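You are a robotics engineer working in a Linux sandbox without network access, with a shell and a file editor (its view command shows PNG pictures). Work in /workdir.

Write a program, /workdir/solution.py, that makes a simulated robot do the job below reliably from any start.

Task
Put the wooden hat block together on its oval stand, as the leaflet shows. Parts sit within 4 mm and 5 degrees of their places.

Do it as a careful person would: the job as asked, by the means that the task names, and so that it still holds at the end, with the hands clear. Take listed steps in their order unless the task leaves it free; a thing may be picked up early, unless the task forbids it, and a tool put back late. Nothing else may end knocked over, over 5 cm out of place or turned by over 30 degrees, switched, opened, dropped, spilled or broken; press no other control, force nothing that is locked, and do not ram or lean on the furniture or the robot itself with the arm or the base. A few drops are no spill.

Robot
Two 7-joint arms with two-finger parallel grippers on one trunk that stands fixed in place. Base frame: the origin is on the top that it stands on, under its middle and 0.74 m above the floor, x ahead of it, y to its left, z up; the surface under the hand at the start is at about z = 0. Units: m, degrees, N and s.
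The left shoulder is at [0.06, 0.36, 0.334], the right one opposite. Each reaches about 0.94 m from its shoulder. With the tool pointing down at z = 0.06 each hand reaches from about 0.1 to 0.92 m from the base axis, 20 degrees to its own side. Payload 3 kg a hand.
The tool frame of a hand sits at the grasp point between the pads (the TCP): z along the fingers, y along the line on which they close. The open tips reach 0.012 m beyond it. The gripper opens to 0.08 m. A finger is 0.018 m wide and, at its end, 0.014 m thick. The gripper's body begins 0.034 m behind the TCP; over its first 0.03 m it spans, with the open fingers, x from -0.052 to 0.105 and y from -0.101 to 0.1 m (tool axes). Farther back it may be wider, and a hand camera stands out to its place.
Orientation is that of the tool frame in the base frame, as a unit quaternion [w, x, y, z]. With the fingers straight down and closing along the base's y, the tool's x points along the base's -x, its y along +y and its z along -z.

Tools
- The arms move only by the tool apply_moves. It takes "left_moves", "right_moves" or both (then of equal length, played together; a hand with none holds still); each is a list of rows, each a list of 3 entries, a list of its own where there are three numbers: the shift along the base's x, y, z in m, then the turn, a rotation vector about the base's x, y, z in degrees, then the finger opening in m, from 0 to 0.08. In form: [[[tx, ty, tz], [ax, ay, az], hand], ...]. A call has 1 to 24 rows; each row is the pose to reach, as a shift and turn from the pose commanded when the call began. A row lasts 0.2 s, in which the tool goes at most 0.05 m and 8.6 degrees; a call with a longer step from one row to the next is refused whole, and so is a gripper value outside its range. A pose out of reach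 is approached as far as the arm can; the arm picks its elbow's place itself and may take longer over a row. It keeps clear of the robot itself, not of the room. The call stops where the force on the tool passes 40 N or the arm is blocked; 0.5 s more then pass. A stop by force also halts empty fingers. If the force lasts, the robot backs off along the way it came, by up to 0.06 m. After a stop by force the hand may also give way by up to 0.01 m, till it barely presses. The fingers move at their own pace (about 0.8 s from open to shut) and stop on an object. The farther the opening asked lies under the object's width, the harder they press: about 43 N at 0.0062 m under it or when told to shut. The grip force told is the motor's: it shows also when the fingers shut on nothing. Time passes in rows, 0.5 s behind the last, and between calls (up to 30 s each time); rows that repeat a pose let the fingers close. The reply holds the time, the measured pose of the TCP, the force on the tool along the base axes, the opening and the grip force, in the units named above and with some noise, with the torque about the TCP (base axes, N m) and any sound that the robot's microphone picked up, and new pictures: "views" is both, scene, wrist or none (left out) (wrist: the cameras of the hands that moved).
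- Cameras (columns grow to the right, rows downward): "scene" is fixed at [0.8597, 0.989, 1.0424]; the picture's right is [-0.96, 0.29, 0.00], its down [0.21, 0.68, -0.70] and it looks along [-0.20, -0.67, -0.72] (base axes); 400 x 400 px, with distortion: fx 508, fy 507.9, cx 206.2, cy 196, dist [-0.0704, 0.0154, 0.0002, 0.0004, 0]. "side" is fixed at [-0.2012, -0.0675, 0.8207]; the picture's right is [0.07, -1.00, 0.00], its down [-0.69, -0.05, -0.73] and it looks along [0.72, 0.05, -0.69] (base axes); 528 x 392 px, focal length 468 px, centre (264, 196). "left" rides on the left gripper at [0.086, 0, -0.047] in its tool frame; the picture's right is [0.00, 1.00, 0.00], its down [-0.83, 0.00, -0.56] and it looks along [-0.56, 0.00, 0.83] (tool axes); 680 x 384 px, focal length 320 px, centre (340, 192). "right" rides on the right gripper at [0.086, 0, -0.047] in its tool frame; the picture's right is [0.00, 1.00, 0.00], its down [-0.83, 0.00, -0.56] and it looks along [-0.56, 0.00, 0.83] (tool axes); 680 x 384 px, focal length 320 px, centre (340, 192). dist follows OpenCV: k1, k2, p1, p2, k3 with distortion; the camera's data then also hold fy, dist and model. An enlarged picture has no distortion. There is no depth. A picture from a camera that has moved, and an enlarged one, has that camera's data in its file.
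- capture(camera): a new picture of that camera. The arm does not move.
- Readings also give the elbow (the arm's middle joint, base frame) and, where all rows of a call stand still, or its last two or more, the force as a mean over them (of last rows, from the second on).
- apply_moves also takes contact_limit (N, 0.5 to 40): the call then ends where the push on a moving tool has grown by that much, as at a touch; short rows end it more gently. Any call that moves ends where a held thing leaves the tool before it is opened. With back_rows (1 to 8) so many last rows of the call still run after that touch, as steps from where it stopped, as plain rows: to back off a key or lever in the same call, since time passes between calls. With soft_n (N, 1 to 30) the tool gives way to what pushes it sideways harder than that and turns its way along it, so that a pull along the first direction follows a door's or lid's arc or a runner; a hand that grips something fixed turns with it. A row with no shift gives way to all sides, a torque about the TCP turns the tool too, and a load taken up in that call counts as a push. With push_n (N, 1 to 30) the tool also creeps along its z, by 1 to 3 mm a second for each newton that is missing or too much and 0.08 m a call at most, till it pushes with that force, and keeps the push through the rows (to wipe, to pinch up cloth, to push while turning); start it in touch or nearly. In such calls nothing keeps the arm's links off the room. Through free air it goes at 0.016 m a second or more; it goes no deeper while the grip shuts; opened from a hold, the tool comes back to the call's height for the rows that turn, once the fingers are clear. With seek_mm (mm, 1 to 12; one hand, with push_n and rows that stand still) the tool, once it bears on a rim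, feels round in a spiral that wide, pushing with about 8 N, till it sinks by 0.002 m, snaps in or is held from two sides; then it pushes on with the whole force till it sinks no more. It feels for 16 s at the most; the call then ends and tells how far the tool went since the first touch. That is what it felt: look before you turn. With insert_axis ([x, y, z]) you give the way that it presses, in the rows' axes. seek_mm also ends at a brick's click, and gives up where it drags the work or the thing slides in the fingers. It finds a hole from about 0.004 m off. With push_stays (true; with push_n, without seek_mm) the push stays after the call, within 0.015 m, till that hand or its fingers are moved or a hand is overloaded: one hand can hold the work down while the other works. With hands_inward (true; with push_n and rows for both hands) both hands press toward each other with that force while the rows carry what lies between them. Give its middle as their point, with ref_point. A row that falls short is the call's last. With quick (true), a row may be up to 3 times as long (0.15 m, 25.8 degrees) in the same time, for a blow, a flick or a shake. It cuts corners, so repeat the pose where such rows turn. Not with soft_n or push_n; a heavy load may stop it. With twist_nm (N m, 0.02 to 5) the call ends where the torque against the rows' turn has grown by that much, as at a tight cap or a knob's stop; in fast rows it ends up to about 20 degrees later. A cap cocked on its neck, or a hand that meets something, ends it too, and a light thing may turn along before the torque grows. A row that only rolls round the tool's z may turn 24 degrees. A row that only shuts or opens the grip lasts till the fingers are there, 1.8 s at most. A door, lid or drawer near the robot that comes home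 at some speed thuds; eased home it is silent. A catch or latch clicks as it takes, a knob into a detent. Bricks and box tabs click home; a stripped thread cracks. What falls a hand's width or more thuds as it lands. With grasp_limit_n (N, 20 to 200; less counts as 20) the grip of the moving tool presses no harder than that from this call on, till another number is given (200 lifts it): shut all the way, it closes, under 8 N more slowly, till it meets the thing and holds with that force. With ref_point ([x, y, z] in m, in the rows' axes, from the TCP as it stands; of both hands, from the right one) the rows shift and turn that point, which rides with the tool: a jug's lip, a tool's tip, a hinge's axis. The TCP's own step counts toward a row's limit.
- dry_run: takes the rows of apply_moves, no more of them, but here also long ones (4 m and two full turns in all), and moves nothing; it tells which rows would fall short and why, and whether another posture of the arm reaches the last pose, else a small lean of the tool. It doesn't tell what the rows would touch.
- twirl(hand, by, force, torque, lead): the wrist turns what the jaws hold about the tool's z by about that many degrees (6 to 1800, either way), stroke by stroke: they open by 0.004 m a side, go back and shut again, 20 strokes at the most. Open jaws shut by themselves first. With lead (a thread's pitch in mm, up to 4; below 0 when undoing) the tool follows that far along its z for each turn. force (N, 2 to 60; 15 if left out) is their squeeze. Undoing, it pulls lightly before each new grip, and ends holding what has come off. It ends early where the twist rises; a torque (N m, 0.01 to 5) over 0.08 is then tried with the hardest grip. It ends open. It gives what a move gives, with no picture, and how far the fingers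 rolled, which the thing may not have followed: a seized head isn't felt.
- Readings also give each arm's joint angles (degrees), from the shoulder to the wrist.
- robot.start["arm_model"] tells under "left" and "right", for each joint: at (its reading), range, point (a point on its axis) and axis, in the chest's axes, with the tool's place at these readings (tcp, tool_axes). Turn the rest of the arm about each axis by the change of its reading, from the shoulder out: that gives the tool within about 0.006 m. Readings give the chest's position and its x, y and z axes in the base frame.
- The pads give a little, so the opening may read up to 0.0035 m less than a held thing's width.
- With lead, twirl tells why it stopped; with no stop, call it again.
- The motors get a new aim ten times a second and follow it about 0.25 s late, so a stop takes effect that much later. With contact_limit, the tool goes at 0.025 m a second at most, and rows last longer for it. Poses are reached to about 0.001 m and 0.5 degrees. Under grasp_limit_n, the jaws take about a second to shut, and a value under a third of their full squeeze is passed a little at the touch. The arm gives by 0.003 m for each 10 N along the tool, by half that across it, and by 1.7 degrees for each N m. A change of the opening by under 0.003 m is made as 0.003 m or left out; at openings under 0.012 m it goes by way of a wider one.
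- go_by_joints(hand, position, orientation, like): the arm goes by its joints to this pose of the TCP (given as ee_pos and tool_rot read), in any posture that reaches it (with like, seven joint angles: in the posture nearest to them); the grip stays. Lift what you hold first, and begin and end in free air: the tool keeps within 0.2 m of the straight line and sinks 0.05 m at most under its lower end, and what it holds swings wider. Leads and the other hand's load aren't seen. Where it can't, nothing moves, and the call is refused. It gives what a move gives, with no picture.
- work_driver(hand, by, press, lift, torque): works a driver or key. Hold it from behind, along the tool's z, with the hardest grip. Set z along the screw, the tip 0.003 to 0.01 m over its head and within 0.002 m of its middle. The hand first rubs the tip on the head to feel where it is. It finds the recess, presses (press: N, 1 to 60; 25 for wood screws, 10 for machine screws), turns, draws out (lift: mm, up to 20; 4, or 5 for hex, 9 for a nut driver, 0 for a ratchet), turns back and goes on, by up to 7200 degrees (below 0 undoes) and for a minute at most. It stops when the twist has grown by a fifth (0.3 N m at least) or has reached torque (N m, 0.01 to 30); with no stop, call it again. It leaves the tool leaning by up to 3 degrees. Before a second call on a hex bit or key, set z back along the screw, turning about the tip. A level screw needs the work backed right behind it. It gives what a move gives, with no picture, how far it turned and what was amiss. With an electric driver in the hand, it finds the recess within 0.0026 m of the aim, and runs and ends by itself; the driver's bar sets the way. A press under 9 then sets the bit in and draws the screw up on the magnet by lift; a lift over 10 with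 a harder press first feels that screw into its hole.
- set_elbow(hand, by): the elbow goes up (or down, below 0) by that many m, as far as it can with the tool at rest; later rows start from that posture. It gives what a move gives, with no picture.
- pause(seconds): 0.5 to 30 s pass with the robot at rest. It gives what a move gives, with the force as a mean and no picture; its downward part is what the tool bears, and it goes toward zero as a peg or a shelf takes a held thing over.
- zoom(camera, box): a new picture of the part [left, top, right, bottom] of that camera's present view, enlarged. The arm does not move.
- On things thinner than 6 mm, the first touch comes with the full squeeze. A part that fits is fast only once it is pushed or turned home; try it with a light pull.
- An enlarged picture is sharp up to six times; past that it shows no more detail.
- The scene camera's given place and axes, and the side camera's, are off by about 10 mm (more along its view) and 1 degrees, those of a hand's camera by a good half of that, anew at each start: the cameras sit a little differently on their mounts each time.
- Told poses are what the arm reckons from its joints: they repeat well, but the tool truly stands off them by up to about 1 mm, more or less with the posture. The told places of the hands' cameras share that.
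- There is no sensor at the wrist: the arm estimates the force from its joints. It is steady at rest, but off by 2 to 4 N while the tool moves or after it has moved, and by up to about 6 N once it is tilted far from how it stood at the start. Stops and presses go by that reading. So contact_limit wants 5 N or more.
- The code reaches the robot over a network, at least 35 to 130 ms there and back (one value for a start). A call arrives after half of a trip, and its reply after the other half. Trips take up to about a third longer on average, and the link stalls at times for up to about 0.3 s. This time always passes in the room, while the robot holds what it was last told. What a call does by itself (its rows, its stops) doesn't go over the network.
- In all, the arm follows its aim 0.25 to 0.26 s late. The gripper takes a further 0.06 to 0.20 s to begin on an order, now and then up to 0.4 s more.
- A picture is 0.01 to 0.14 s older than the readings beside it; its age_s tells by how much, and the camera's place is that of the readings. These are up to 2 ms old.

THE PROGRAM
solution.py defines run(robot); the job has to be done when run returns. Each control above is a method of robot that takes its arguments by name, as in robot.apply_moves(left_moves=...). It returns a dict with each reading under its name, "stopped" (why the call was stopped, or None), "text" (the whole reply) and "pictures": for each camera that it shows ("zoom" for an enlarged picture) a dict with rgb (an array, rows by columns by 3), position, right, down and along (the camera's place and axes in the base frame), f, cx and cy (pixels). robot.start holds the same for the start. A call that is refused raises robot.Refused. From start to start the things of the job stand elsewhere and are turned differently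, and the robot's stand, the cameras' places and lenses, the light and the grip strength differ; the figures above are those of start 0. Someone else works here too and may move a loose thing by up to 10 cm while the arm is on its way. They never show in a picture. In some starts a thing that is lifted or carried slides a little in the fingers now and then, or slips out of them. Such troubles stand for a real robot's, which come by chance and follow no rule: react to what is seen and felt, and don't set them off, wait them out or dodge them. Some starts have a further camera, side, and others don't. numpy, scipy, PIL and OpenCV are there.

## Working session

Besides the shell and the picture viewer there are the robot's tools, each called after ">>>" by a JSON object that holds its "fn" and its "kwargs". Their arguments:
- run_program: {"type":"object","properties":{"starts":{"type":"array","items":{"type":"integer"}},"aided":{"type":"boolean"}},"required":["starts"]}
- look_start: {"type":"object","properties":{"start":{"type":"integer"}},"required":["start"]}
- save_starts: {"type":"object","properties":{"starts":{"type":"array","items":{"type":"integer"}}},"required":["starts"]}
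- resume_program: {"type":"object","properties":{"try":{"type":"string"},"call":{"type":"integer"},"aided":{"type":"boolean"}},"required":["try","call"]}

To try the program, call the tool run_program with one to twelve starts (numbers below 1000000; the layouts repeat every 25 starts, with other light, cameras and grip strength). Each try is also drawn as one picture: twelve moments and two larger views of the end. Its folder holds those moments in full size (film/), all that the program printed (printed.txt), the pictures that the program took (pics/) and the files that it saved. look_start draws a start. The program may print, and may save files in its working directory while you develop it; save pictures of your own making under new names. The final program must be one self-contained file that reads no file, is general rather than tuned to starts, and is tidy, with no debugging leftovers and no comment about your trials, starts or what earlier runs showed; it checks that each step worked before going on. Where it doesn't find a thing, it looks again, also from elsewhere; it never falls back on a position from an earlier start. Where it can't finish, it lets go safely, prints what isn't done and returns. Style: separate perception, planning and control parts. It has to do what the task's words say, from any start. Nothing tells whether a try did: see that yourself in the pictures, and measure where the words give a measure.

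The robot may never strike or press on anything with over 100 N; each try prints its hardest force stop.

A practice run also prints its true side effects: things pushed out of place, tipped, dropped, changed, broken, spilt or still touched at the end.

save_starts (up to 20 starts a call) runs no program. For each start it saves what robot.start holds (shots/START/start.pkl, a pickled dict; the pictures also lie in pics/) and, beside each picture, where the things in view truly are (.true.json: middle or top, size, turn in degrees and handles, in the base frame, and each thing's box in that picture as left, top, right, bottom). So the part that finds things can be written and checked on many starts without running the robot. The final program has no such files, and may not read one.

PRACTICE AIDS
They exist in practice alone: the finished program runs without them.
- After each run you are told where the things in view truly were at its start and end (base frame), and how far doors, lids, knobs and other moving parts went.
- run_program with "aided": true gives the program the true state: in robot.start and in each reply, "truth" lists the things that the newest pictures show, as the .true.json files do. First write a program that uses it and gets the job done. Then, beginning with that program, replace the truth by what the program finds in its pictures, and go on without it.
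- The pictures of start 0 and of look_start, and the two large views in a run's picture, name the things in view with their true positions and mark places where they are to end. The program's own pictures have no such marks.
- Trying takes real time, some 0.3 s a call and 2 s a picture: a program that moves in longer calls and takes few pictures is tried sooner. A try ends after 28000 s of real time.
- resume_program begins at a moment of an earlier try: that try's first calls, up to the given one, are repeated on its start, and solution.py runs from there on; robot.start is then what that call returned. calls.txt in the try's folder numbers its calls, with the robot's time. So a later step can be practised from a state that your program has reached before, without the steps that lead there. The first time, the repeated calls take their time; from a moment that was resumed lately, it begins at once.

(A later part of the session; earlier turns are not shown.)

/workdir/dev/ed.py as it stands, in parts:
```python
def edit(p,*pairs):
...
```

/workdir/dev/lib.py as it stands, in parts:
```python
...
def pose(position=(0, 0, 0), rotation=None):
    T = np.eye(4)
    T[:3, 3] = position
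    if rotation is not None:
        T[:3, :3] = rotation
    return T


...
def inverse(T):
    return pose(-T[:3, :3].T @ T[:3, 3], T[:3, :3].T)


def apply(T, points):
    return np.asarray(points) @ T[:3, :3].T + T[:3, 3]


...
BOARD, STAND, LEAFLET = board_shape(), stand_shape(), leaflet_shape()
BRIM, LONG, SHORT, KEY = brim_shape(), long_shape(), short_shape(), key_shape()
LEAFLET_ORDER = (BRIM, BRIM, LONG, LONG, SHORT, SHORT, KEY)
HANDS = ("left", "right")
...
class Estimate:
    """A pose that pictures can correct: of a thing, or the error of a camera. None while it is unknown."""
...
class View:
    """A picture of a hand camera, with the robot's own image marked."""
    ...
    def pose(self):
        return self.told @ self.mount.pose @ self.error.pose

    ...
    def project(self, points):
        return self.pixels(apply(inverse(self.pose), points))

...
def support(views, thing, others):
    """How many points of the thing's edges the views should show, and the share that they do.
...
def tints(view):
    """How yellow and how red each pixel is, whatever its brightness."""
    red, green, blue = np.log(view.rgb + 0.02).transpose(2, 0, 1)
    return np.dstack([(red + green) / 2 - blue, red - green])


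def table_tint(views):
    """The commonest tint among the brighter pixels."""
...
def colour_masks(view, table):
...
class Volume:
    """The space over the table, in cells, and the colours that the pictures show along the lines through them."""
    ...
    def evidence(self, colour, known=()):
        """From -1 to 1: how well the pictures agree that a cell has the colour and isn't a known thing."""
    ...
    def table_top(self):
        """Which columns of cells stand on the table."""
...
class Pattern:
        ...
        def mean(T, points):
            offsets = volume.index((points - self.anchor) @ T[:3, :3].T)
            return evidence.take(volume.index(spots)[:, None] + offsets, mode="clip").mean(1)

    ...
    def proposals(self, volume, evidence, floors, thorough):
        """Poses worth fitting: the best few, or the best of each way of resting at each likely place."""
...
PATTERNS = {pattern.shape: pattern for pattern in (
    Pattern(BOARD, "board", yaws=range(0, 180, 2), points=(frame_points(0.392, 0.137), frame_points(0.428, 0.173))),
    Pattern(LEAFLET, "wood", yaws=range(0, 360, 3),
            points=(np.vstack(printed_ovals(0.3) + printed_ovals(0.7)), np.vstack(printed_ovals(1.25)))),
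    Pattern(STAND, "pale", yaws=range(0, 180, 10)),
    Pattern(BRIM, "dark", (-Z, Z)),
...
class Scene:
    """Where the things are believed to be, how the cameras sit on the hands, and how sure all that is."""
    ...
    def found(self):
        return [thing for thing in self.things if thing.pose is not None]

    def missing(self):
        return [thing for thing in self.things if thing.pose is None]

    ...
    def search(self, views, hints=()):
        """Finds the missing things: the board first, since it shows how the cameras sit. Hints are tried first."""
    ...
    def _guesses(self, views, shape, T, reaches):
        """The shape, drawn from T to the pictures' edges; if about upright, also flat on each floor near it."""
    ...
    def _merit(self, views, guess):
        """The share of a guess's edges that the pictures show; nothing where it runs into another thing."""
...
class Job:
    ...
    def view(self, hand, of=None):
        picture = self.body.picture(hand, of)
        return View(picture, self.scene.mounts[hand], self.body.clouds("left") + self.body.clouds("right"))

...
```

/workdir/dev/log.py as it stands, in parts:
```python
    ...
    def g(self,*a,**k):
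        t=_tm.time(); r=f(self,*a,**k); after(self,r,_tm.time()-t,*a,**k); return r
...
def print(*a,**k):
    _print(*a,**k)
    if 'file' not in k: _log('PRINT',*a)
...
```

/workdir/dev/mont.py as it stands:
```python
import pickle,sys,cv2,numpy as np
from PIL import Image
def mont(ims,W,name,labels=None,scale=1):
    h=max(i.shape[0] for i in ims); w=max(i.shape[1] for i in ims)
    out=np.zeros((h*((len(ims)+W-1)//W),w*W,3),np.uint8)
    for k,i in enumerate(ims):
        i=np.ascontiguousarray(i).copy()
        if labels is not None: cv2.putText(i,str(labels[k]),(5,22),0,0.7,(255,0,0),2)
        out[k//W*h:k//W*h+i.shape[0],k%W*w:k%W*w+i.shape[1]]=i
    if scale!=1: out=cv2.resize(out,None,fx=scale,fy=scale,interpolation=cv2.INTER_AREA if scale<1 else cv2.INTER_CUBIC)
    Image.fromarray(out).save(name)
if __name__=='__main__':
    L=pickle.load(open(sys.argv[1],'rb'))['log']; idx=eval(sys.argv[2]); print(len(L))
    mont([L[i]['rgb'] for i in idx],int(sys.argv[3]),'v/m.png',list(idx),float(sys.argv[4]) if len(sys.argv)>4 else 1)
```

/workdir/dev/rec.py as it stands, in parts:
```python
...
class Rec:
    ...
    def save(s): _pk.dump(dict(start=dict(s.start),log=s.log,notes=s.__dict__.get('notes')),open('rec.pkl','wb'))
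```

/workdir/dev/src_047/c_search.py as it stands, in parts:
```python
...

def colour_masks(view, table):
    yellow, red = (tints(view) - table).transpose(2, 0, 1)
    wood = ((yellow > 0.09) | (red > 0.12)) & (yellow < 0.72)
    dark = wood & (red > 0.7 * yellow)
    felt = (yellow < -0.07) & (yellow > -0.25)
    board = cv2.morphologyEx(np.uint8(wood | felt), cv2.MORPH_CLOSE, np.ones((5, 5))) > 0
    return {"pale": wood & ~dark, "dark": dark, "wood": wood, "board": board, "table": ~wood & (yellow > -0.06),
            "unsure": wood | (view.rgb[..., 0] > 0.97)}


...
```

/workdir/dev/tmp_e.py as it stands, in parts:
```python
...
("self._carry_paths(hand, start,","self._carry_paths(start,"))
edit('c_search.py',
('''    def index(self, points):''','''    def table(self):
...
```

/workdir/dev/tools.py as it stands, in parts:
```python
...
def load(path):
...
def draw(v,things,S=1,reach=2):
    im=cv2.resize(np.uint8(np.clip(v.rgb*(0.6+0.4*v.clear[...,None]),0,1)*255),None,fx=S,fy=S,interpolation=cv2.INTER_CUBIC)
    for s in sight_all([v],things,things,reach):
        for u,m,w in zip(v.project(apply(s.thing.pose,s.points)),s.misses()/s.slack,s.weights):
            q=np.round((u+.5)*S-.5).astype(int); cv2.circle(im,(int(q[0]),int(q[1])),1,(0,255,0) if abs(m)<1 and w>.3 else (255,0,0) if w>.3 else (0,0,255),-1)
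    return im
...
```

```bash
cd /workdir && cat src/c_perception.py src/d_grasps.py
```

```text
# ======================================================================================
# Perception: the models' edges are fitted to the pictures, along with the cameras' mounts
# ======================================================================================

def spread(shift, tilt, rise=None, spin=None):
    """The covariance of a pose that is unsure by so many metres and degrees."""
    return np.diag(np.r_[shift, shift, shift if rise is None else rise,
                         np.radians([tilt, tilt, tilt if spin is None else spin])] ** 2)


@dataclass(eq=False)
class Estimate:
    """A pose that pictures can correct: of a thing, or the error of a camera. None while it is unknown."""
    shape: Shape = None
    pose: np.ndarray = None
    flat: bool = False


class View:
    """A picture of a hand camera, with the robot's own image marked."""

    def __init__(self, picture, mount, robot_clouds):
        self.f, self.centre = picture["f"], np.array([picture["cx"], picture["cy"]]) - 0.5
        axes = Rotation.from_matrix(np.c_[picture["right"], picture["down"], picture["along"]])
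        self.told = pose(picture["position"], axes.as_matrix())
        self.mount, self.error = mount, Estimate(pose=np.eye(4))
        self.rgb = cv2.GaussianBlur(np.float32(picture["rgb"]) / 255, (0, 0), 0.7)
        self.levels = {0.5: cv2.cvtColor(self.rgb, cv2.COLOR_RGB2Lab) * np.float32([1, 1.3, 1.3])}
        self.size = np.array(self.rgb.shape[1::-1])
        self.clear = np.zeros(self.rgb.shape[:2], np.float32)
        self.clear[3:-3, 3:-3] = 1
        for cloud in robot_clouds:
            local = apply(inverse(self.pose), cloud)
            local = local[local[:, 2] > 0.04]
            if len(local) > 2:
                outline = cv2.convexHull(np.int32(self.pixels(local)))
                cv2.fillConvexPoly(self.clear, outline, 0)
                cv2.polylines(self.clear, [outline], True, 0, int(min(0.008 * self.f / local[:, 2].mean(), 200)) + 1)

    @property
    def pose(self):
        return self.told @ self.mount.pose @ self.error.pose

    def blurred(self, pace):
        """The picture in Lab colours, smooth enough to be sampled every so many pixels."""
        if pace not in self.levels:
            self.levels[pace] = cv2.GaussianBlur(self.levels[0.5], (0, 0), 1.4 * np.sqrt(pace ** 2 - 0.25))
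        return self.levels[pace]

    def pixels(self, local):
        return local[..., :2] / np.maximum(local[..., 2:], 1e-3) * self.f + self.centre

    def project(self, points):
        return self.pixels(apply(inverse(self.pose), points))

    @staticmethod
    def sample(image, pixels, how=cv2.INTER_LINEAR):
        grid = np.float32(pixels).reshape(len(pixels), -1, 2)
        return cv2.remap(image, grid, None, how).reshape(pixels.shape[:-1] + image.shape[2:])

    def shows(self, pixels):
        return self.sample(self.clear, pixels, cv2.INTER_NEAREST) > 0


@dataclass
class Sighting:
    """Points on a thing's edges, and where the nearest edges of one picture lie."""
    view: View
    thing: Estimate
    points: np.ndarray
    across: np.ndarray
    found: np.ndarray
    weights: np.ndarray
    reach: float
    slack: np.ndarray

    def misses(self):
        return ((self.view.project(apply(self.thing.pose, self.points)) - self.found) * self.across).sum(1)

    def rates(self):
        """How the misses change as the thing, the camera's mount or this one view is nudged."""
        camera, world = self.view.pose, apply(self.thing.pose, self.points)
        local = apply(inverse(camera), world)
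        rate = np.c_[self.across, -(self.across * local[:, :2]).sum(1) / local[:, 2]] * self.view.f / local[:, 2:]
        by_camera = -np.c_[rate, np.cross(local, rate)]
        rate = rate @ camera[:3, :3].T
        return {self.thing: np.c_[rate, np.cross(world - self.thing.pose[:3, 3], rate)],
                self.view.mount: by_camera, self.view.error: by_camera}

    def hits(self):
        return self.weights * np.exp(-0.5 * (self.misses() / self.slack) ** 2)


def edge_points(view, thing, others):
    """Points along the outline and the creases that the view should show, with the edges' directions."""
    shape, eye = thing.shape, view.pose[:3, 3]
    facing = (shape.normals * unit(apply(inverse(thing.pose), eye) - shape.ends.mean(1))[:, None]).sum(2)
    local = apply(inverse(view.pose) @ thing.pose, shape.ends)
    drawn = (facing.prod(1) < 0) | (shape.sharp & (facing.min(1) > 0.12))
    drawn &= local[..., 2].min(1) > 0.025
    ends, runs = shape.ends[drawn], np.diff(view.pixels(local[drawn]), axis=1)[:, 0]
    lengths = np.linalg.norm(runs, axis=1)
    stations = np.arange(2, lengths.sum(), 4 + view.f / 500)
    if not len(stations):
        return np.empty((0, 3)), np.empty((0, 2))
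    edge = np.searchsorted(np.cumsum(lengths), stations)
    back = ((np.cumsum(lengths)[edge] - stations) / lengths[edge])[:, None]
    points = ends[edge, 0] * back + ends[edge, 1] * (1 - back)
    world = apply(thing.pose, points)
    seen = np.flatnonzero(view.shows(view.project(world)))
    for blocker in {thing, *others}:
        into = inverse(blocker.pose)
        seen = seen[~blocker.shape.hides(apply(into, eye), apply(into, world[seen]), -0.0006)]
    return points[seen], unit(runs[edge[seen]])


def sight(view, thing, others, reach):
    """Looks for the thing's edges within about so many millimetres of where they should be."""
    points, along = edge_points(view, thing, others)
    if len(points) < 3:
        return None
    local = apply(inverse(view.pose) @ thing.pose, points)
    pixels, across, per_mm = view.pixels(local), along[:, ::-1] * [1, -1], 0.001 * view.f / local[:, 2]
    reach = np.clip(reach * np.median(per_mm), 2.5, 45)
    pace = 2 ** (max(round(2 * np.log2(reach / 7)), -2) / 2)
    offsets = np.arange(-reach - 3 * pace, reach + 3.1 * pace, pace)
    line = pixels[:, None] + offsets[:, None] * across[:, None]
    image = view.blurred(pace)
    profile = sum(view.sample(image, line + k * along[:, None], cv2.INTER_CUBIC) for k in (-2, -1, 0, 1, 2)) / 5
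    change = profile[:, 2:] - profile[:, :-2]
    slope = np.linalg.norm(change, axis=2) * view.shows(line[:, 1:-1])
    before, at, after, offsets = slope[:, :-2], slope[:, 1:-1], slope[:, 2:], offsets[2:-2]
    merit = np.minimum(at, 24 * pace) * (at >= before) * (at > after) * (before * after > 0)
    merit = merit * np.exp(-0.5 * (offsets / (0.7 * reach)) ** 2)
    if thing.shape is BOARD:
        # The felt is darker inward; the table's edge, which may run right beside it, is darker outward.
        merit *= change[:, 1:-1, 0] < 0
    best = np.arange(len(points)), merit.argmax(1)
    vertex = 0.5 * (before[best] - after[best]) / np.minimum(before[best] - 2 * at[best] + after[best], -1e-6)
    found = pixels + (offsets[best[1]] + pace * np.clip(vertex, -0.5, 0.5))[:, None] * across
    weights = np.clip((at[best] - 1.2) / 4, 0, 1) * (merit[best] > 0)
    return Sighting(view, thing, points, across, found, weights, reach, np.hypot(1, 0.55 * per_mm))


def sight_all(views, things, others, reach):
    return [s for view in views for thing in things if (s := sight(view, thing, others, reach))]


def adjust(estimates, information, views, things, others, reaches):
    """Moves the estimates till the things' edges lie on those of the pictures; returns what is then known."""
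    priors = [estimate.pose for estimate in estimates]
    slots = {estimate: 6 * i + np.arange(6) for i, estimate in enumerate(estimates)}
    for reach in reaches:
        sightings = sight_all(views, things, others, reach)
        for _ in range(2):
            known = information.copy()
            pull = information @ np.concatenate([twist_between(p, e.pose) for p, e in zip(priors, estimates)])
            for s in sightings:
                misses, rates = s.misses(), {e: rate for e, rate in s.rates().items() if e in slots}
                where, J = np.concatenate([slots[e] for e in rates]), np.hstack(list(rates.values()))
                blur = np.maximum(s.reach / 2.5, 0.9 * s.slack)
                weights = s.weights / (1 + (misses / blur) ** 2) ** 2 / np.maximum(blur, 1.2 * s.slack) ** 2
                known[np.ix_(where, where)] += J.T @ (J * weights[:, None])
                pull[where] += J.T @ (weights * misses)
            for estimate, twist in zip(estimates, np.linalg.solve(known, -pull).reshape(-1, 6)):
                estimate.pose = nudged(estimate.pose, twist)
    return known


def support(views, thing, others):
    """How many points of the thing's edges the views should show, and the share that they do.

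    A joint with a part of the same wood hardly shows, and doesn't count. One with the other wood would show without
    the thing as well, so its remaining edges have to bear it out.
    """
    sightings = sight_all(views, [thing], others, 2)
    if not sightings:
        return 0, 0.0
    hits = np.concatenate([s.hits() for s in sightings])
    points = apply(thing.pose, np.vstack([s.points for s in sightings]))
    own, counted = np.ones((2, len(hits)), bool)
    for part in others:
        if part is not thing and part.shape in LEAFLET_ORDER:
            apart = part.shape.distance(apply(inverse(part.pose), points)) > 0.004
            own &= apart
            counted &= apart | ((part.shape is BRIM) != (thing.shape is BRIM))
    count = counted.sum()
    return count, min(hits[counted].sum() / max(count, 1), (hits[own].sum() + 3) / (own.sum() + 3) + 0.1)


# ======================================================================================
# Planning: how the parts can be held, and where they are to go
# ======================================================================================

@dataclass(eq=False)
class Grasp:
    """The tool's pose in a part's frame, the part's width there, and how much less good than the best it is."""
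    pose: np.ndarray
    width: float
    cost: float

    @property
    def entering(self):
        return min(self.width + 0.014, FULL_OPENING)

    @property
    def leaving(self):
        return min(self.width + 0.009, FULL_OPENING)

    @cached_property
    def points(self):
        return Gripper.points(self.entering)


def grasps_on(shape, point, closing, width, leans, give, cost=0.0):
    """Grasps from above that lean about the closing axis, each as deep as it can go; up to give over the point."""
    upright = pose(point, np.c_[np.cross(closing, -Z), closing, -Z])
    fingers, body = np.vstack(Gripper.fingers(FULL_OPENING)), np.vstack(Gripper.BODY)
    for lean, flip in itertools.product(leans, (0, 180)):
        for rise in np.arange(0, give + 1e-4, 0.001):
            T = shifted(upright @ turn(Y, lean) @ turn(Z, flip), rise * Z)
            if shape.distance(apply(T, body)).min() > 0.0045 and apply(T, fingers)[:, 2].min() > point[2] - 0.0121:
                yield Grasp(T, width, cost + abs(lean) / 30)
                break


def brim_grasps():
    a, b = np.mean([BRIM_INSIDE, BRIM_OUTSIDE], 0)
    for angle in np.radians(np.arange(-60, 61, 10)):
        across = unit([np.cos(angle) / a, np.sin(angle) / b, 0])
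        point = arc(a, b, 0.0145, [angle])[0] - SEATS[BRIM.name]
        yield from grasps_on(BRIM, point, across, 0.042, (0, -15, 15), 0.003, cost=angle ** 2)


def long_grasps():
    yield from grasps_on(LONG, (0, 0, 0.074), Y, 0.05, (0, -9, 9, -18, 18), 0.008)


def short_grasps():
    yield from grasps_on(SHORT, (0, 0, 0.074), X, 0.054, (0, -9, 9), 0.007)
    yield from grasps_on(SHORT, (0, 0, 0.074), Y, 0.05, (0, -15, 15), 0.012, cost=0.5)
    for side in (-1, 1):
        yield from grasps_on(SHORT, (0, -0.011 * side, 0.07), X, 0.054, (30 * side, 45 * side, 55 * side), 0.012)
        yield from grasps_on(SHORT, (0.006 * side, 0, 0.07), Y, 0.05, (30 * side, 45 * side, 55 * side), 0.015)
        yield from grasps_on(SHORT, (0, -0.005 * side, 0.068), X, 0.054, (70 * side, 83 * side), 0.005)
        yield from grasps_on(SHORT, (0.008 * side, 0, 0.07), Y, 0.05, (70 * side, 83 * side), 0.005)


def key_grasps():
    for yaw in range(0, 180, 30):
        yield from grasps_on(KEY, (0, 0, 0.1185), turn(Z, yaw)[:3, 0], 2 * KNOB_RADIUS, (0, -15, 15), 0.003)
    for side in (-1, 1):
        yield from grasps_on(KEY, (0, -0.012 * side, 0.075), X, 0.072, (35 * side, 45 * side, 55 * side), 0.02)
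        yield from grasps_on(KEY, (0.018 * side, 0, 0.075), Y, 0.05, (35 * side, 45 * side, 55 * side), 0.02)
        yield from grasps_on(KEY, (0, -0.007 * side, 0.072), X, 0.072, (70 * side, 83 * side), 0.005)
        yield from grasps_on(KEY, (0.018 * side, 0, 0.072), Y, 0.05, (70 * side, 83 * side), 0.005)


GRASPS = {BRIM: list(brim_grasps()), LONG: list(long_grasps()), SHORT: list(short_grasps()), KEY: list(key_grasps())}


@dataclass
class Hold:
    """A part in a hand, with the tool's pose in the part's frame as last seen."""
    hand: str
    part: Estimate
    grasp: np.ndarray
    planned: Grasp
    tries: int = 0


@dataclass(eq=False)
class Goal:
    """A place for a part: a seat in the stand's frame, or else a spot on the board in the base frame."""
    shape: Shape
    pose: np.ndarray
    on_stand: bool = True


class Assembly:
    """The hat block's progress, and the way into each seat."""

    # The steps of a part into its seat, in its own frame. Crown pieces go down with room and are then pushed outward.
    WAYS = {BRIM: [(0.003, 0, 0.039), (0.003, 0, 0.0255), (0.0003, 0, 0.0245), (0, 0, 0.002), (0, 0, 0)],
            LONG: [(0, -0.009, 0.04), (0, -0.009, 0.0025), (0, 0.001, 0.002), (0, 0.001, 0)],
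            SHORT: [(-0.008, 0, 0.111), (-0.008, 0, 0.0025), (0.001, 0, 0.002), (0.001, 0, 0)],
            KEY: [(0, 0, 0.111), (0, 0, 0.002), (0, 0, 0)]}
    WAY_DOWN = [(0, 0, 0.015), (0, 0, 0)]
    GUIDES = {BRIM: (), LONG: (BRIM,), SHORT: (LONG,), KEY: (LONG, SHORT)}

    def __init__(self, scene):
        self.scene = scene
        self.seats = {shape: [Goal(shape, turn(Z, yaw) @ pose(SEATS[shape.name] + STAND_TOP * Z)) for yaw in (0, 180)]
                      for shape in self.WAYS}
        self.confirmed = {}

    def misfit(self, part, seat):
        middle = pose(part.shape.middle)
        return gap_between(part.pose @ middle, self.scene.stand.pose @ seat.pose @ middle)

    def seat_of(self, part):
        """The seat that a part is in. A confirmed one has to be clearly out, since looks from afar are less sharp."""
        if part.pose is not None and self.scene.stand.pose is not None:
            leeway = 1.7 if part in self.confirmed else 1
            for seat in self.seats[part.shape]:
                distance, angle = self.misfit(part, seat)
                if distance < 0.0035 * leeway and angle < 4 * leeway:
                    return seat
        return None

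    def confirm(self):
        """Notes the parts that have just been seen in their seats, with their poses on the stand."""
        self.confirmed = {part: seat.pose for part in self.scene.parts if (seat := self.seat_of(part))}

    def is_upset(self):
        return not all(map(self.seat_of, self.confirmed))

    def loose(self):
        return [part for part in self.scene.parts if not self.seat_of(part)]

    def movable(self):
        """The found parts that may be taken: the loose ones, and any that are in their seats ahead of their turn."""
        loose = self.loose()
        return [part for i, part in enumerate(self.scene.parts) if part.pose is not None
                and (part in loose or any(earlier in loose for earlier in self.scene.parts[:i]
                                          if earlier.shape is not part.shape))]

    def due(self):
        """The parts that the leaflet's present step still lacks."""
        loose = self.loose()
        return [part for part in loose if part.shape is loose[0].shape]

    def free_seats(self, shape):
        taken = [self.seat_of(part) for part in self.scene.parts]
        return [seat for seat in self.seats[shape] if seat not in taken]

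    def vacancies(self):
        """The seats in which a missing part could be."""
        if self.scene.stand.pose is None:
            return []
        return [Estimate(shape, self.scene.stand.pose @ seat.pose)
                for shape in self.seats for seat in self.free_seats(shape)
                if any(part.shape is shape and part.pose is None for part in self.scene.parts)]

    def frame(self, shape):
        """The stand's pose, as it is shown by the seated parts that this shape has to fit between."""
        stand = self.scene.stand.pose
        twists = [twist_between(stand, part.pose @ inverse(seat.pose)) for part in self.scene.parts
                  if part.shape in self.GUIDES[shape] and (seat := self.seat_of(part))]
        return nudged(stand, np.mean(twists or [np.zeros(6)], 0) * [1, 1, 0, 0, 0, 1])

    def way(self, goal):
        """The part's poses from just over the goal down into it."""
        if goal.on_stand:
            return np.array([self.frame(goal.shape) @ goal.pose @ pose(step) for step in self.WAYS[goal.shape]])
        return np.array([shifted(goal.pose, step) for step in self.WAY_DOWN])
```

```bash
cd /workdir/dev && export OMP_NUM_THREADS=1 OPENBLAS_NUM_THREADS=1 && cat > t35.py <<'E'
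from tools import *
from PIL import Image
import sys
run=sys.argv[1]; n=int(sys.argv[2])
D,shots=load(f'../runs/{run}/rec.pkl')
sc=Scene(); vs=[View(x['pic'],sc.mounts[x['cam']],x['clouds']) for x in shots[:n]]
sc.search(vs); print('missing',[t.shape.name for t in sc.missing()])
pickle.dump((sc,vs),open('/tmp/s59.pkl','wb'))
vol=Volume(vs)
ims=[]
for v,m in list(zip(vs,vol.masks))[:4]:
    im=draw(v,sc.found()); mk=np.dstack([m['pale'],m['dark'],m['unsure']]).astype(np.uint8)*255
    ims.append(np.hstack([im,mk]))
Image.fromarray(np.vstack(ims)).save('../v/m.png')
known=[t for t in sc.found() if t is not sc.board]
ev=vol.evidence('pale',known)
P=np.array(eval(sys.argv[3]))
i=np.round((P-vol.LOW)/vol.CELL).astype(int); print('evidence',ev[i[0],i[1],:12],'table',vol.table_top[i[0],i[1]])
for eff in Scene.EFFORTS[:2]:
    for T in PATTERNS[KEY].proposals(vol,ev,eff.floors,eff.thorough):
        if np.linalg.norm(apply(T,KEY.middle)-P)<.06:
            gs=sc._guesses(vs,KEY,T,eff.reaches)
            print(apply(T,KEY.middle),T[:3,2],[(apply(g.pose,KEY.middle),g.pose[:3,2],round(sc._merit(vs,g),2),support(vs,g,sc.found())) for g in gs])
E
python t35.py 047_start59 8 "[0.574,0.573,0.025]"
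```

```text
missing ['key piece']
evidence [-1. -1. -1. -1. -1. -1. -1. -1. -1. -1. -1. -1.] table True
```

View /workdir/v/m.png

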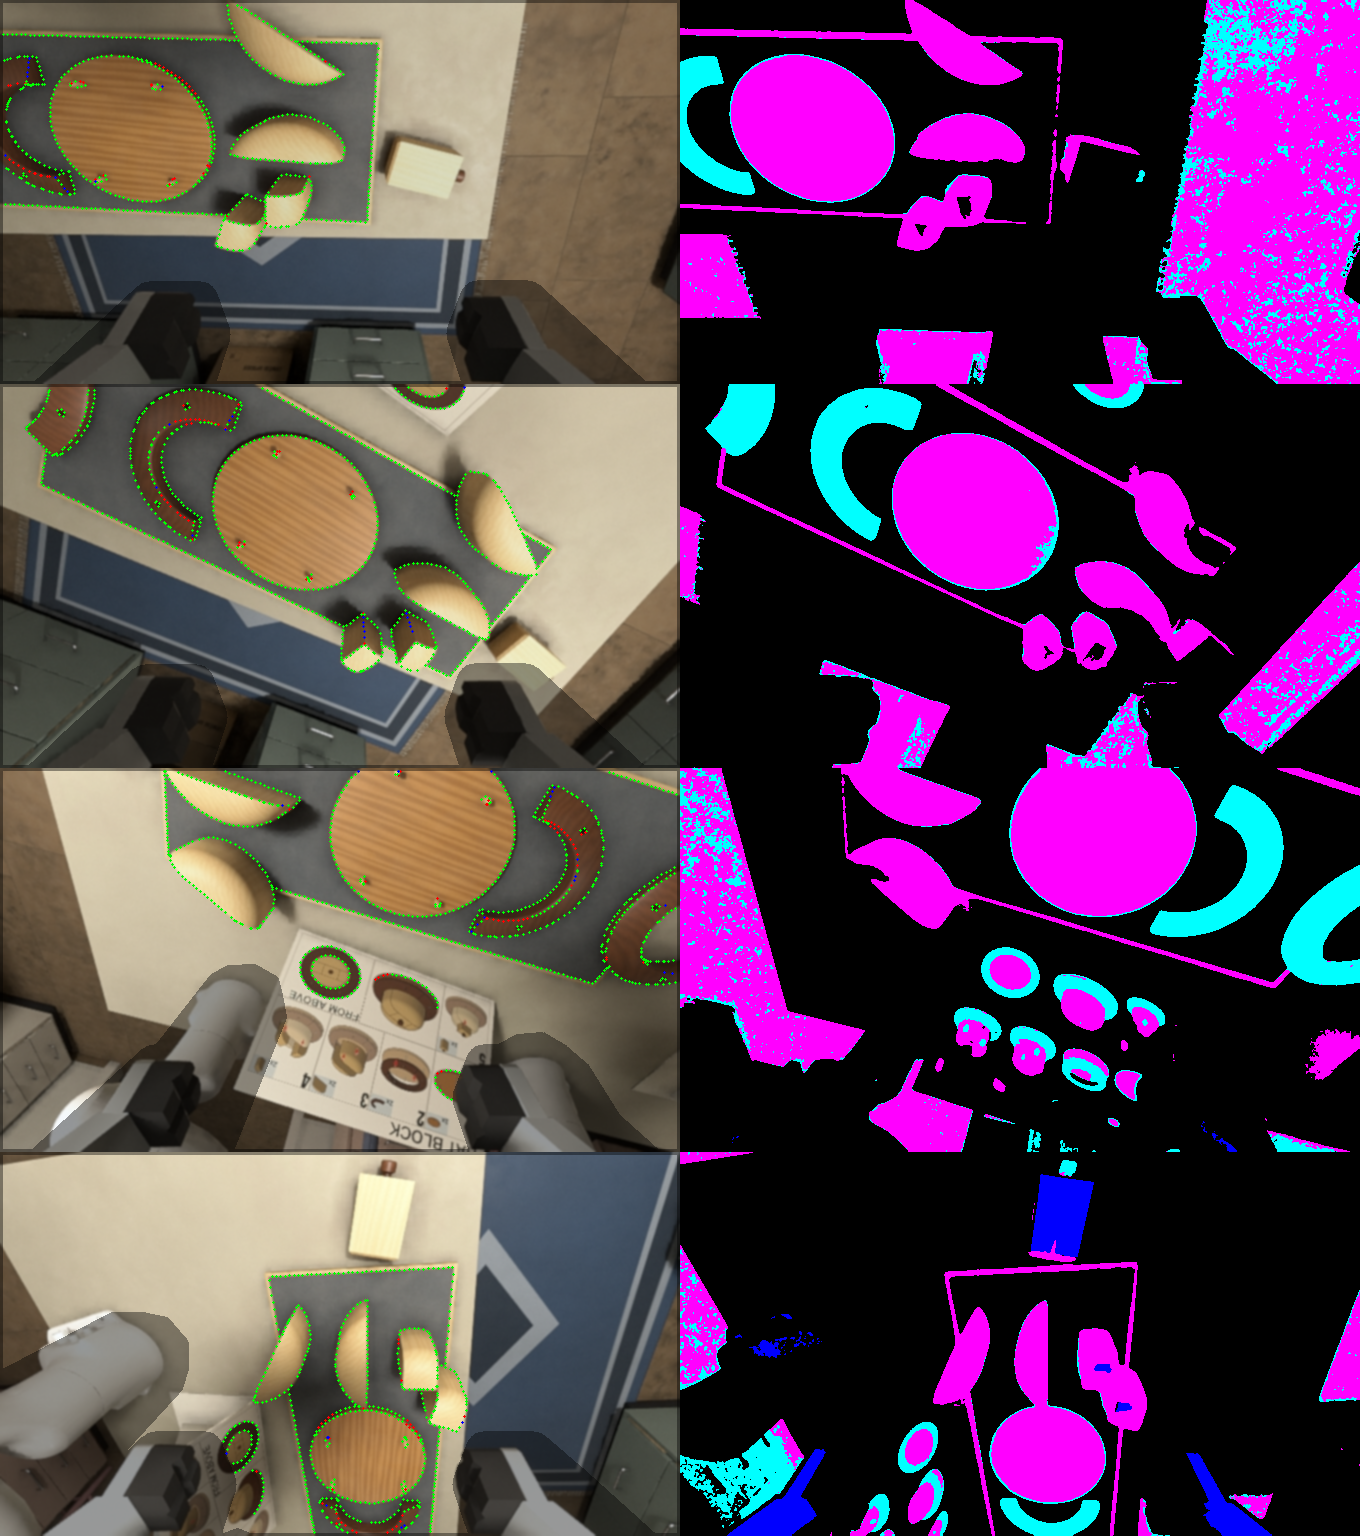

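```bash
cd /workdir/dev && export OMP_NUM_THREADS=1 OPENBLAS_NUM_THREADS=1 && cat > t36.py <<'E'
from tools import *
import sys
sc,vs=pickle.load(open('/tmp/s59.pkl','rb'))
tt=table_tint(vs[:4]); print(tt)
for k,pts in ((0,[(420,165),(440,175),(400,160),(430,100),(450,60),(430,220),(230,230),(285,205),(290,145)]),(1,[(530,270),(560,100),(620,200),(360,270),(415,265),(520,170)]),(3,[(380,60),(385,40),(300,60),(150,100),(450,60),(420,205)])):
    v=vs[k]; t=tints(v)-tt
    print('view',k,'p99.9',np.percentile(v.rgb[v.clear>0],99.9,axis=0))
    for x,y in pts: print('  ',(x,y),v.rgb[y-2:y+3,x-2:x+3].mean((0,1)),t[y-2:y+3,x-2:x+3].mean((0,1)),t[y-2:y+3,x-2:x+3].std((0,1)))
E
python t36.py; ls ../runs | sed 's/.*start//' | sort -n | uniq | tr '\n' ' '; ls ../runs/*/rec.pkl | wc -l
```

```text
[0.18  0.061]
view 0 p99.9 [0.857 0.854 0.73 ]
   (420, 165) [0.852 0.847 0.711] [-0.006 -0.055] [0.005 0.002]
   (440, 175) [0.853 0.851 0.724] [-0.021 -0.058] [0.008 0.001]
   (400, 160) [0.854 0.839 0.689] [ 0.02  -0.043] [0.006 0.003]
   (430, 100) [0.786 0.742 0.642] [-0.012 -0.004] [0.003 0.001]
   (450, 60) [0.765 0.715 0.616] [-0.002  0.005] [0.003 0.002]
   (430, 220) [0.787 0.75  0.648] [-0.015 -0.014] [0.002 0.001]
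   (230, 230) [0.844 0.77  0.573] [0.152 0.029] [0.014 0.008]
   (285, 205) [0.851 0.827 0.669] [ 0.041 -0.033] [0.005 0.002]
   (290, 145) [0.837 0.744 0.54 ] [0.188 0.054] [0.01  0.006]
view 1 p99.9 [0.938 0.922 0.758]
   (530, 270) [0.933 0.917 0.752] [ 0.023 -0.044] [0.005 0.003]
   (560, 100) [0.805 0.756 0.648] [0.    0.001] [0.002 0.002]
   (620, 200) [0.84  0.792 0.684] [-0.008 -0.004] [0.002 0.001]
   (360, 270) [0.93  0.858 0.659] [0.117 0.018] [0.003 0.003]
   (415, 265) [0.933 0.885 0.703] [ 0.071 -0.009] [0.004 0.002]
   (520, 170) [0.931 0.891 0.72 ] [ 0.049 -0.017] [0.01  0.004]
view 3 p99.9 [0.997 0.989 0.92 ]
   (380, 60) [0.987 0.966 0.776] [ 0.045 -0.039] [0.01  0.005]
   (385, 40) [0.994 0.978 0.803] [ 0.021 -0.045] [0.012 0.005]
   (300, 60) [0.879 0.826 0.711] [-0.004 -0.   ] [0.001 0.002]
   (150, 100) [0.828 0.779 0.669] [-0.002 -0.001] [0.002 0.001]
   (450, 60) [0.896 0.848 0.731] [-0.008 -0.007] [0.002 0.002]
   (420, 205) [0.971 0.885 0.651] [0.165 0.031] [0.016 0.009]
0 1 2 3 4 5 6 7 8 9 10 11 12 13 14 15 16 17 18 19 20 21 22 23 24 26 27 28 29 30 31 32 33 34 35 36 37 38 39 40 41 42 43 44 45 46 47 48 49 50 51 52 53 54 55 56 57 58 59 60 61 62 63 64 76 57
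```

```bash
cd /workdir/dev && export OMP_NUM_THREADS=1 OPENBLAS_NUM_THREADS=1 && mkdir -p /tmp/sv && cat > t37.py <<'E'
# cache the first survey's shots and the first tracked poses of each recorded run
from tools import *
import os
seen=set()
for f in sorted(glob.glob('../runs/*/rec.pkl'))[::-1]:
    run=f.split('/')[-2]; s=run.split('start')[1]
    if s in seen: continue
    try: D,shots=load(f)
    except Exception as e: print(run,'bad',e); continue
    if not D.get('notes') or D['start']['time_s']>1: continue
    call,n,poses,mounts,errs=D['notes'][0]
    sh=[x for x in shots if x['call']<=call][:8]
    if len(sh)<8: continue
    seen.add(s)
    pickle.dump(([dict(cam=x['cam'],pic=x['pic'],clouds=x['clouds']) for x in sh],poses,mounts),open(f'/tmp/sv/{s}.pkl','wb'))
print(sorted(map(int,seen)))
E
time python t37.py
cat > t38.py <<'E'
from tools import *
import matplotlib
E
python -c "import matplotlib" 
```

```text
[1, 8, 12, 16, 18, 19, 20, 21, 22, 23, 24, 27, 28, 29, 30, 31, 32, 33, 34, 35, 36, 41, 42, 44, 45, 47, 48, 49, 50, 51, 52, 53, 54, 55, 56, 57, 58, 59, 60, 61, 62, 63, 64, 76]
real	0m12.068s
user	0m5.876s
sys	0m2.779s
Traceback (most recent call last):
  File "<string>", line 1, in <module>
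    import matplotlib
ModuleNotFoundError: No module named 'matplotlib'
```

```bash
cd /workdir/dev && export OMP_NUM_THREADS=1 OPENBLAS_NUM_THREADS=1 && cat > t38.py <<'E'
# tints of upward pale faces and of the table, per start
from tools import *
from PIL import Image
tiles=[]
for f in sorted(glob.glob('/tmp/sv/*.pkl'),key=lambda f:int(f[8:-4])):
    sh,poses,mounts=pickle.load(open(f,'rb'))
    M={h:Estimate(pose=m) for h,m in zip(HANDS,mounts)}
    vs=[View(x['pic'],M[x['cam']],x['clouds']) for x in sh]
    things=[Estimate(s,T) for s,T in zip((BOARD,LEAFLET,STAND)+LEAFLET_ORDER,poses) if T is not None]
    tables={m:table_tint([v for v in vs if v.mount is m]) for m in M.values()}
    W=[];Tb=[];miss=[]
    for v in vs:
        t=tints(v)-tables[v.mount]; m=colour_masks(v,tables[v.mount])
        peak=np.percentile(v.rgb[...,0][v.clear>0],99.9)
        pale=np.zeros(v.clear.shape,np.uint8); anyth=pale.copy()
        for th in things:
            for i,s in enumerate(th.shape.solids):
                P=apply(th.pose,s.corners)
                if apply(inverse(v.pose),P)[:,2].min()<.05: continue
                o=cv2.convexHull(np.int32(v.project(P).round())); cv2.fillConvexPoly(anyth,o,1)
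                if th.shape in(LONG,SHORT,KEY) and i==0: cv2.fillConvexPoly(pale,o,1)
        pale=(cv2.erode(pale,np.ones((7,7)))>0)&(v.clear>0)
        tab=np.zeros(v.clear.shape,np.uint8)
        P=np.array([[.15,-.6,0],[.15,.6,0],[.66,.6,0],[.66,-.6,0]]); g=np.array([(x,y,0) for x in np.arange(.1,.66,.004) for y in np.arange(-.55,.6,.004)])
        g=g[apply(inverse(v.pose),g)[:,2]>.05]; u=np.int32(v.project(g)); u=u[((u>0)&(u<v.size-1)).all(1)]; tab[u[:,1],u[:,0]]=1
        tab=(tab>0)&(cv2.dilate(anyth,np.ones((11,11)))==0)&(v.clear>0)
        ft=np.dstack([t,v.rgb[...,0]/peak,m['wood'],m['unsure']])
        W.append(ft[pale]);Tb.append(ft[tab])
    W=np.vstack(W);Tb=np.vstack(Tb)
    pickle.dump((W,Tb),open(f'/tmp/sv/f{f[8:-4]}.ft','wb'))
    im=np.full((130,150,3),40,np.uint8)
    def px(a): return np.clip(np.int32(np.c_[(a[:,0]+.25)/.6*150,(.12-a[:,1])/.26*130]),0,[149,129])
    for a,c in((Tb[::4],2),(W,0)):
        u=px(a); h=np.zeros((130,150)); np.add.at(h,(u[:,1],u[:,0]),1); im[...,c]=np.maximum(im[...,c],np.uint8(np.clip(np.log1p(h)*90,0,255)))
    o=px(np.array([[0,0.],[.09,0]])); im[o[0,1],::3,1]=200; im[::3,o[0,0],1]=200; im[::3,o[1,0],1]=200
    cv2.putText(im,f"{f[8:-4]} {100*(1-W[:,4].mean()):.0f}%",(2,12),0,.4,(255,255,255)); tiles.append(np.pad(im,((1,1),(1,1),(0,0))))
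tiles+=[0*tiles[0]]*(-len(tiles)%9)
Image.fromarray(np.vstack([np.hstack(tiles[i:i+9]) for i in range(0,len(tiles),9)])).save('../v/m.png')
E
time python t38.py
```

```text
real	0m19.167s
user	0m17.508s
sys	0m0.905s
```

View /workdir/v/m.png

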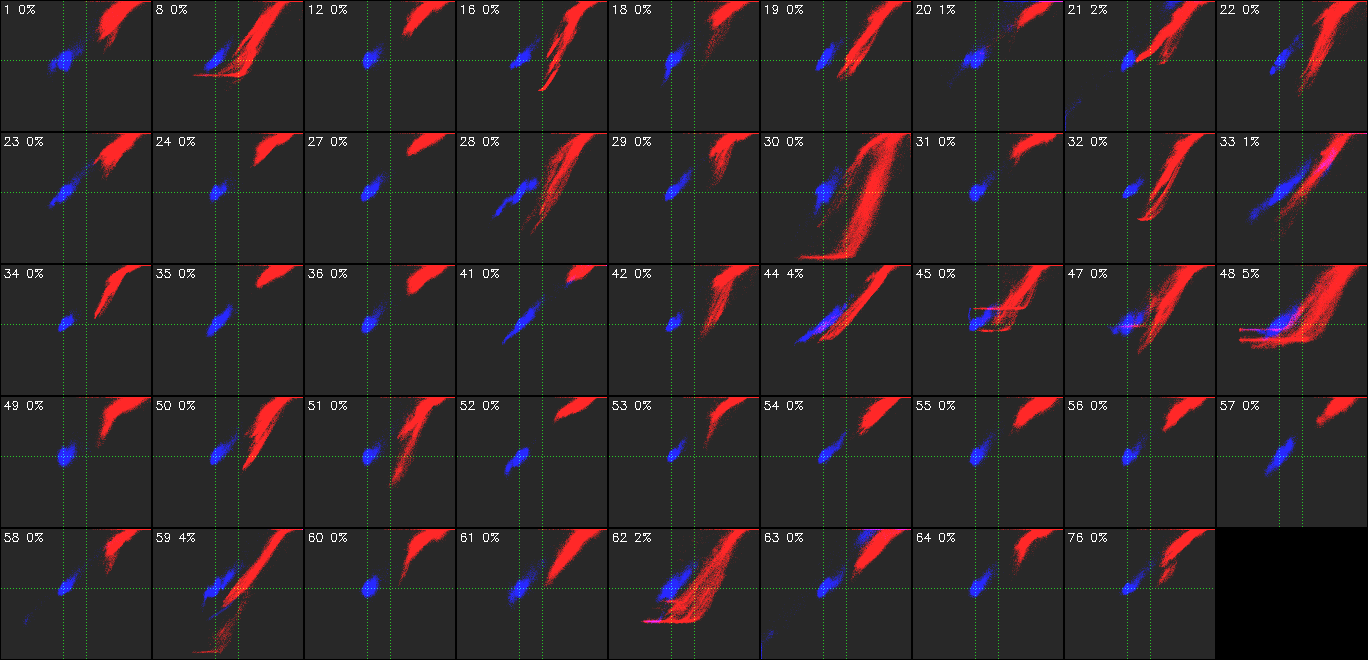

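```bash
cd /workdir/dev && export OMP_NUM_THREADS=1 OPENBLAS_NUM_THREADS=1 && cat ed.py && python - <<'E'
from ed import edit
edit('c_search.py',('''def colour_masks(view, table):
''','''def washed_out(view):
    """Where the light has bleached pale wood to the table's tint: the brightest patches, if no bigger than a part."""
    red, light = view.rgb[..., 0], view.rgb.mean(2)
    around = cv2.morphologyEx(cv2.dilate(light, np.ones((9, 9))), cv2.MORPH_OPEN, np.ones((121, 121)))
    return (red > 0.94 * np.percentile(red, 99.9)) & (light > 1.04 * around)


def colour_masks(view, table):
'''),('''    return {"pale": wood & ~dark, "dark": dark, "wood": wood, "board": board, "table": ~wood & (yellow > -0.06),
            "unsure": wood | (view.rgb[..., 0] > 0.97)}''','''    return {"pale": wood & ~dark | washed_out(view), "dark": dark, "wood": wood, "board": board,
            "table": ~wood & (yellow > -0.06), "unsure": wood | (view.rgb[..., 0] > 0.97)}'''))
E
python build.py && cat > t39.py <<'E'
from tools import *
from PIL import Image
import sys
rows=[]
for s in sys.argv[1:]:
    sh,poses,mounts=pickle.load(open(f'/tmp/sv/{s}.pkl','rb'))
    M={h:Estimate(pose=m) for h,m in zip(HANDS,mounts)}
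    vs=[View(x['pic'],M[x['cam']],x['clouds']) for x in sh]
    tables={m:table_tint([v for v in vs if v.mount is m]) for m in M.values()}
    row=[]
    for k in (0,1,3,4):
        v=vs[k]; m=colour_masks(v,tables[v.mount]); im=np.uint8(np.clip(v.rgb*(0.5+0.5*v.clear[...,None]),0,1)*255)
        im[m['pale']&~m['wood']&(v.clear>0)]=(255,0,255); row.append(cv2.resize(im,None,fx=.5,fy=.5,interpolation=cv2.INTER_AREA))
    cv2.putText(row[0],s,(3,14),0,.5,(0,255,0)); rows.append(np.hstack(row))
Image.fromarray(np.vstack(rows)).save('../v/m.png')
E
python t39.py 59 48 62 45 44 33 8 52
```

```text
def edit(p,*pairs):
    p='/workdir/src/'+p; s=open(p).read()
    for a,b in pairs:
        if isinstance(a,tuple):
            i=s.index(a[0]); j=s.index(a[1],i) if a[1] else len(s); s=s[:i]+b+s[j:]
        else:
            assert a in s,a; s=s.replace(a,b)
    open(p,'w').write(s)
```

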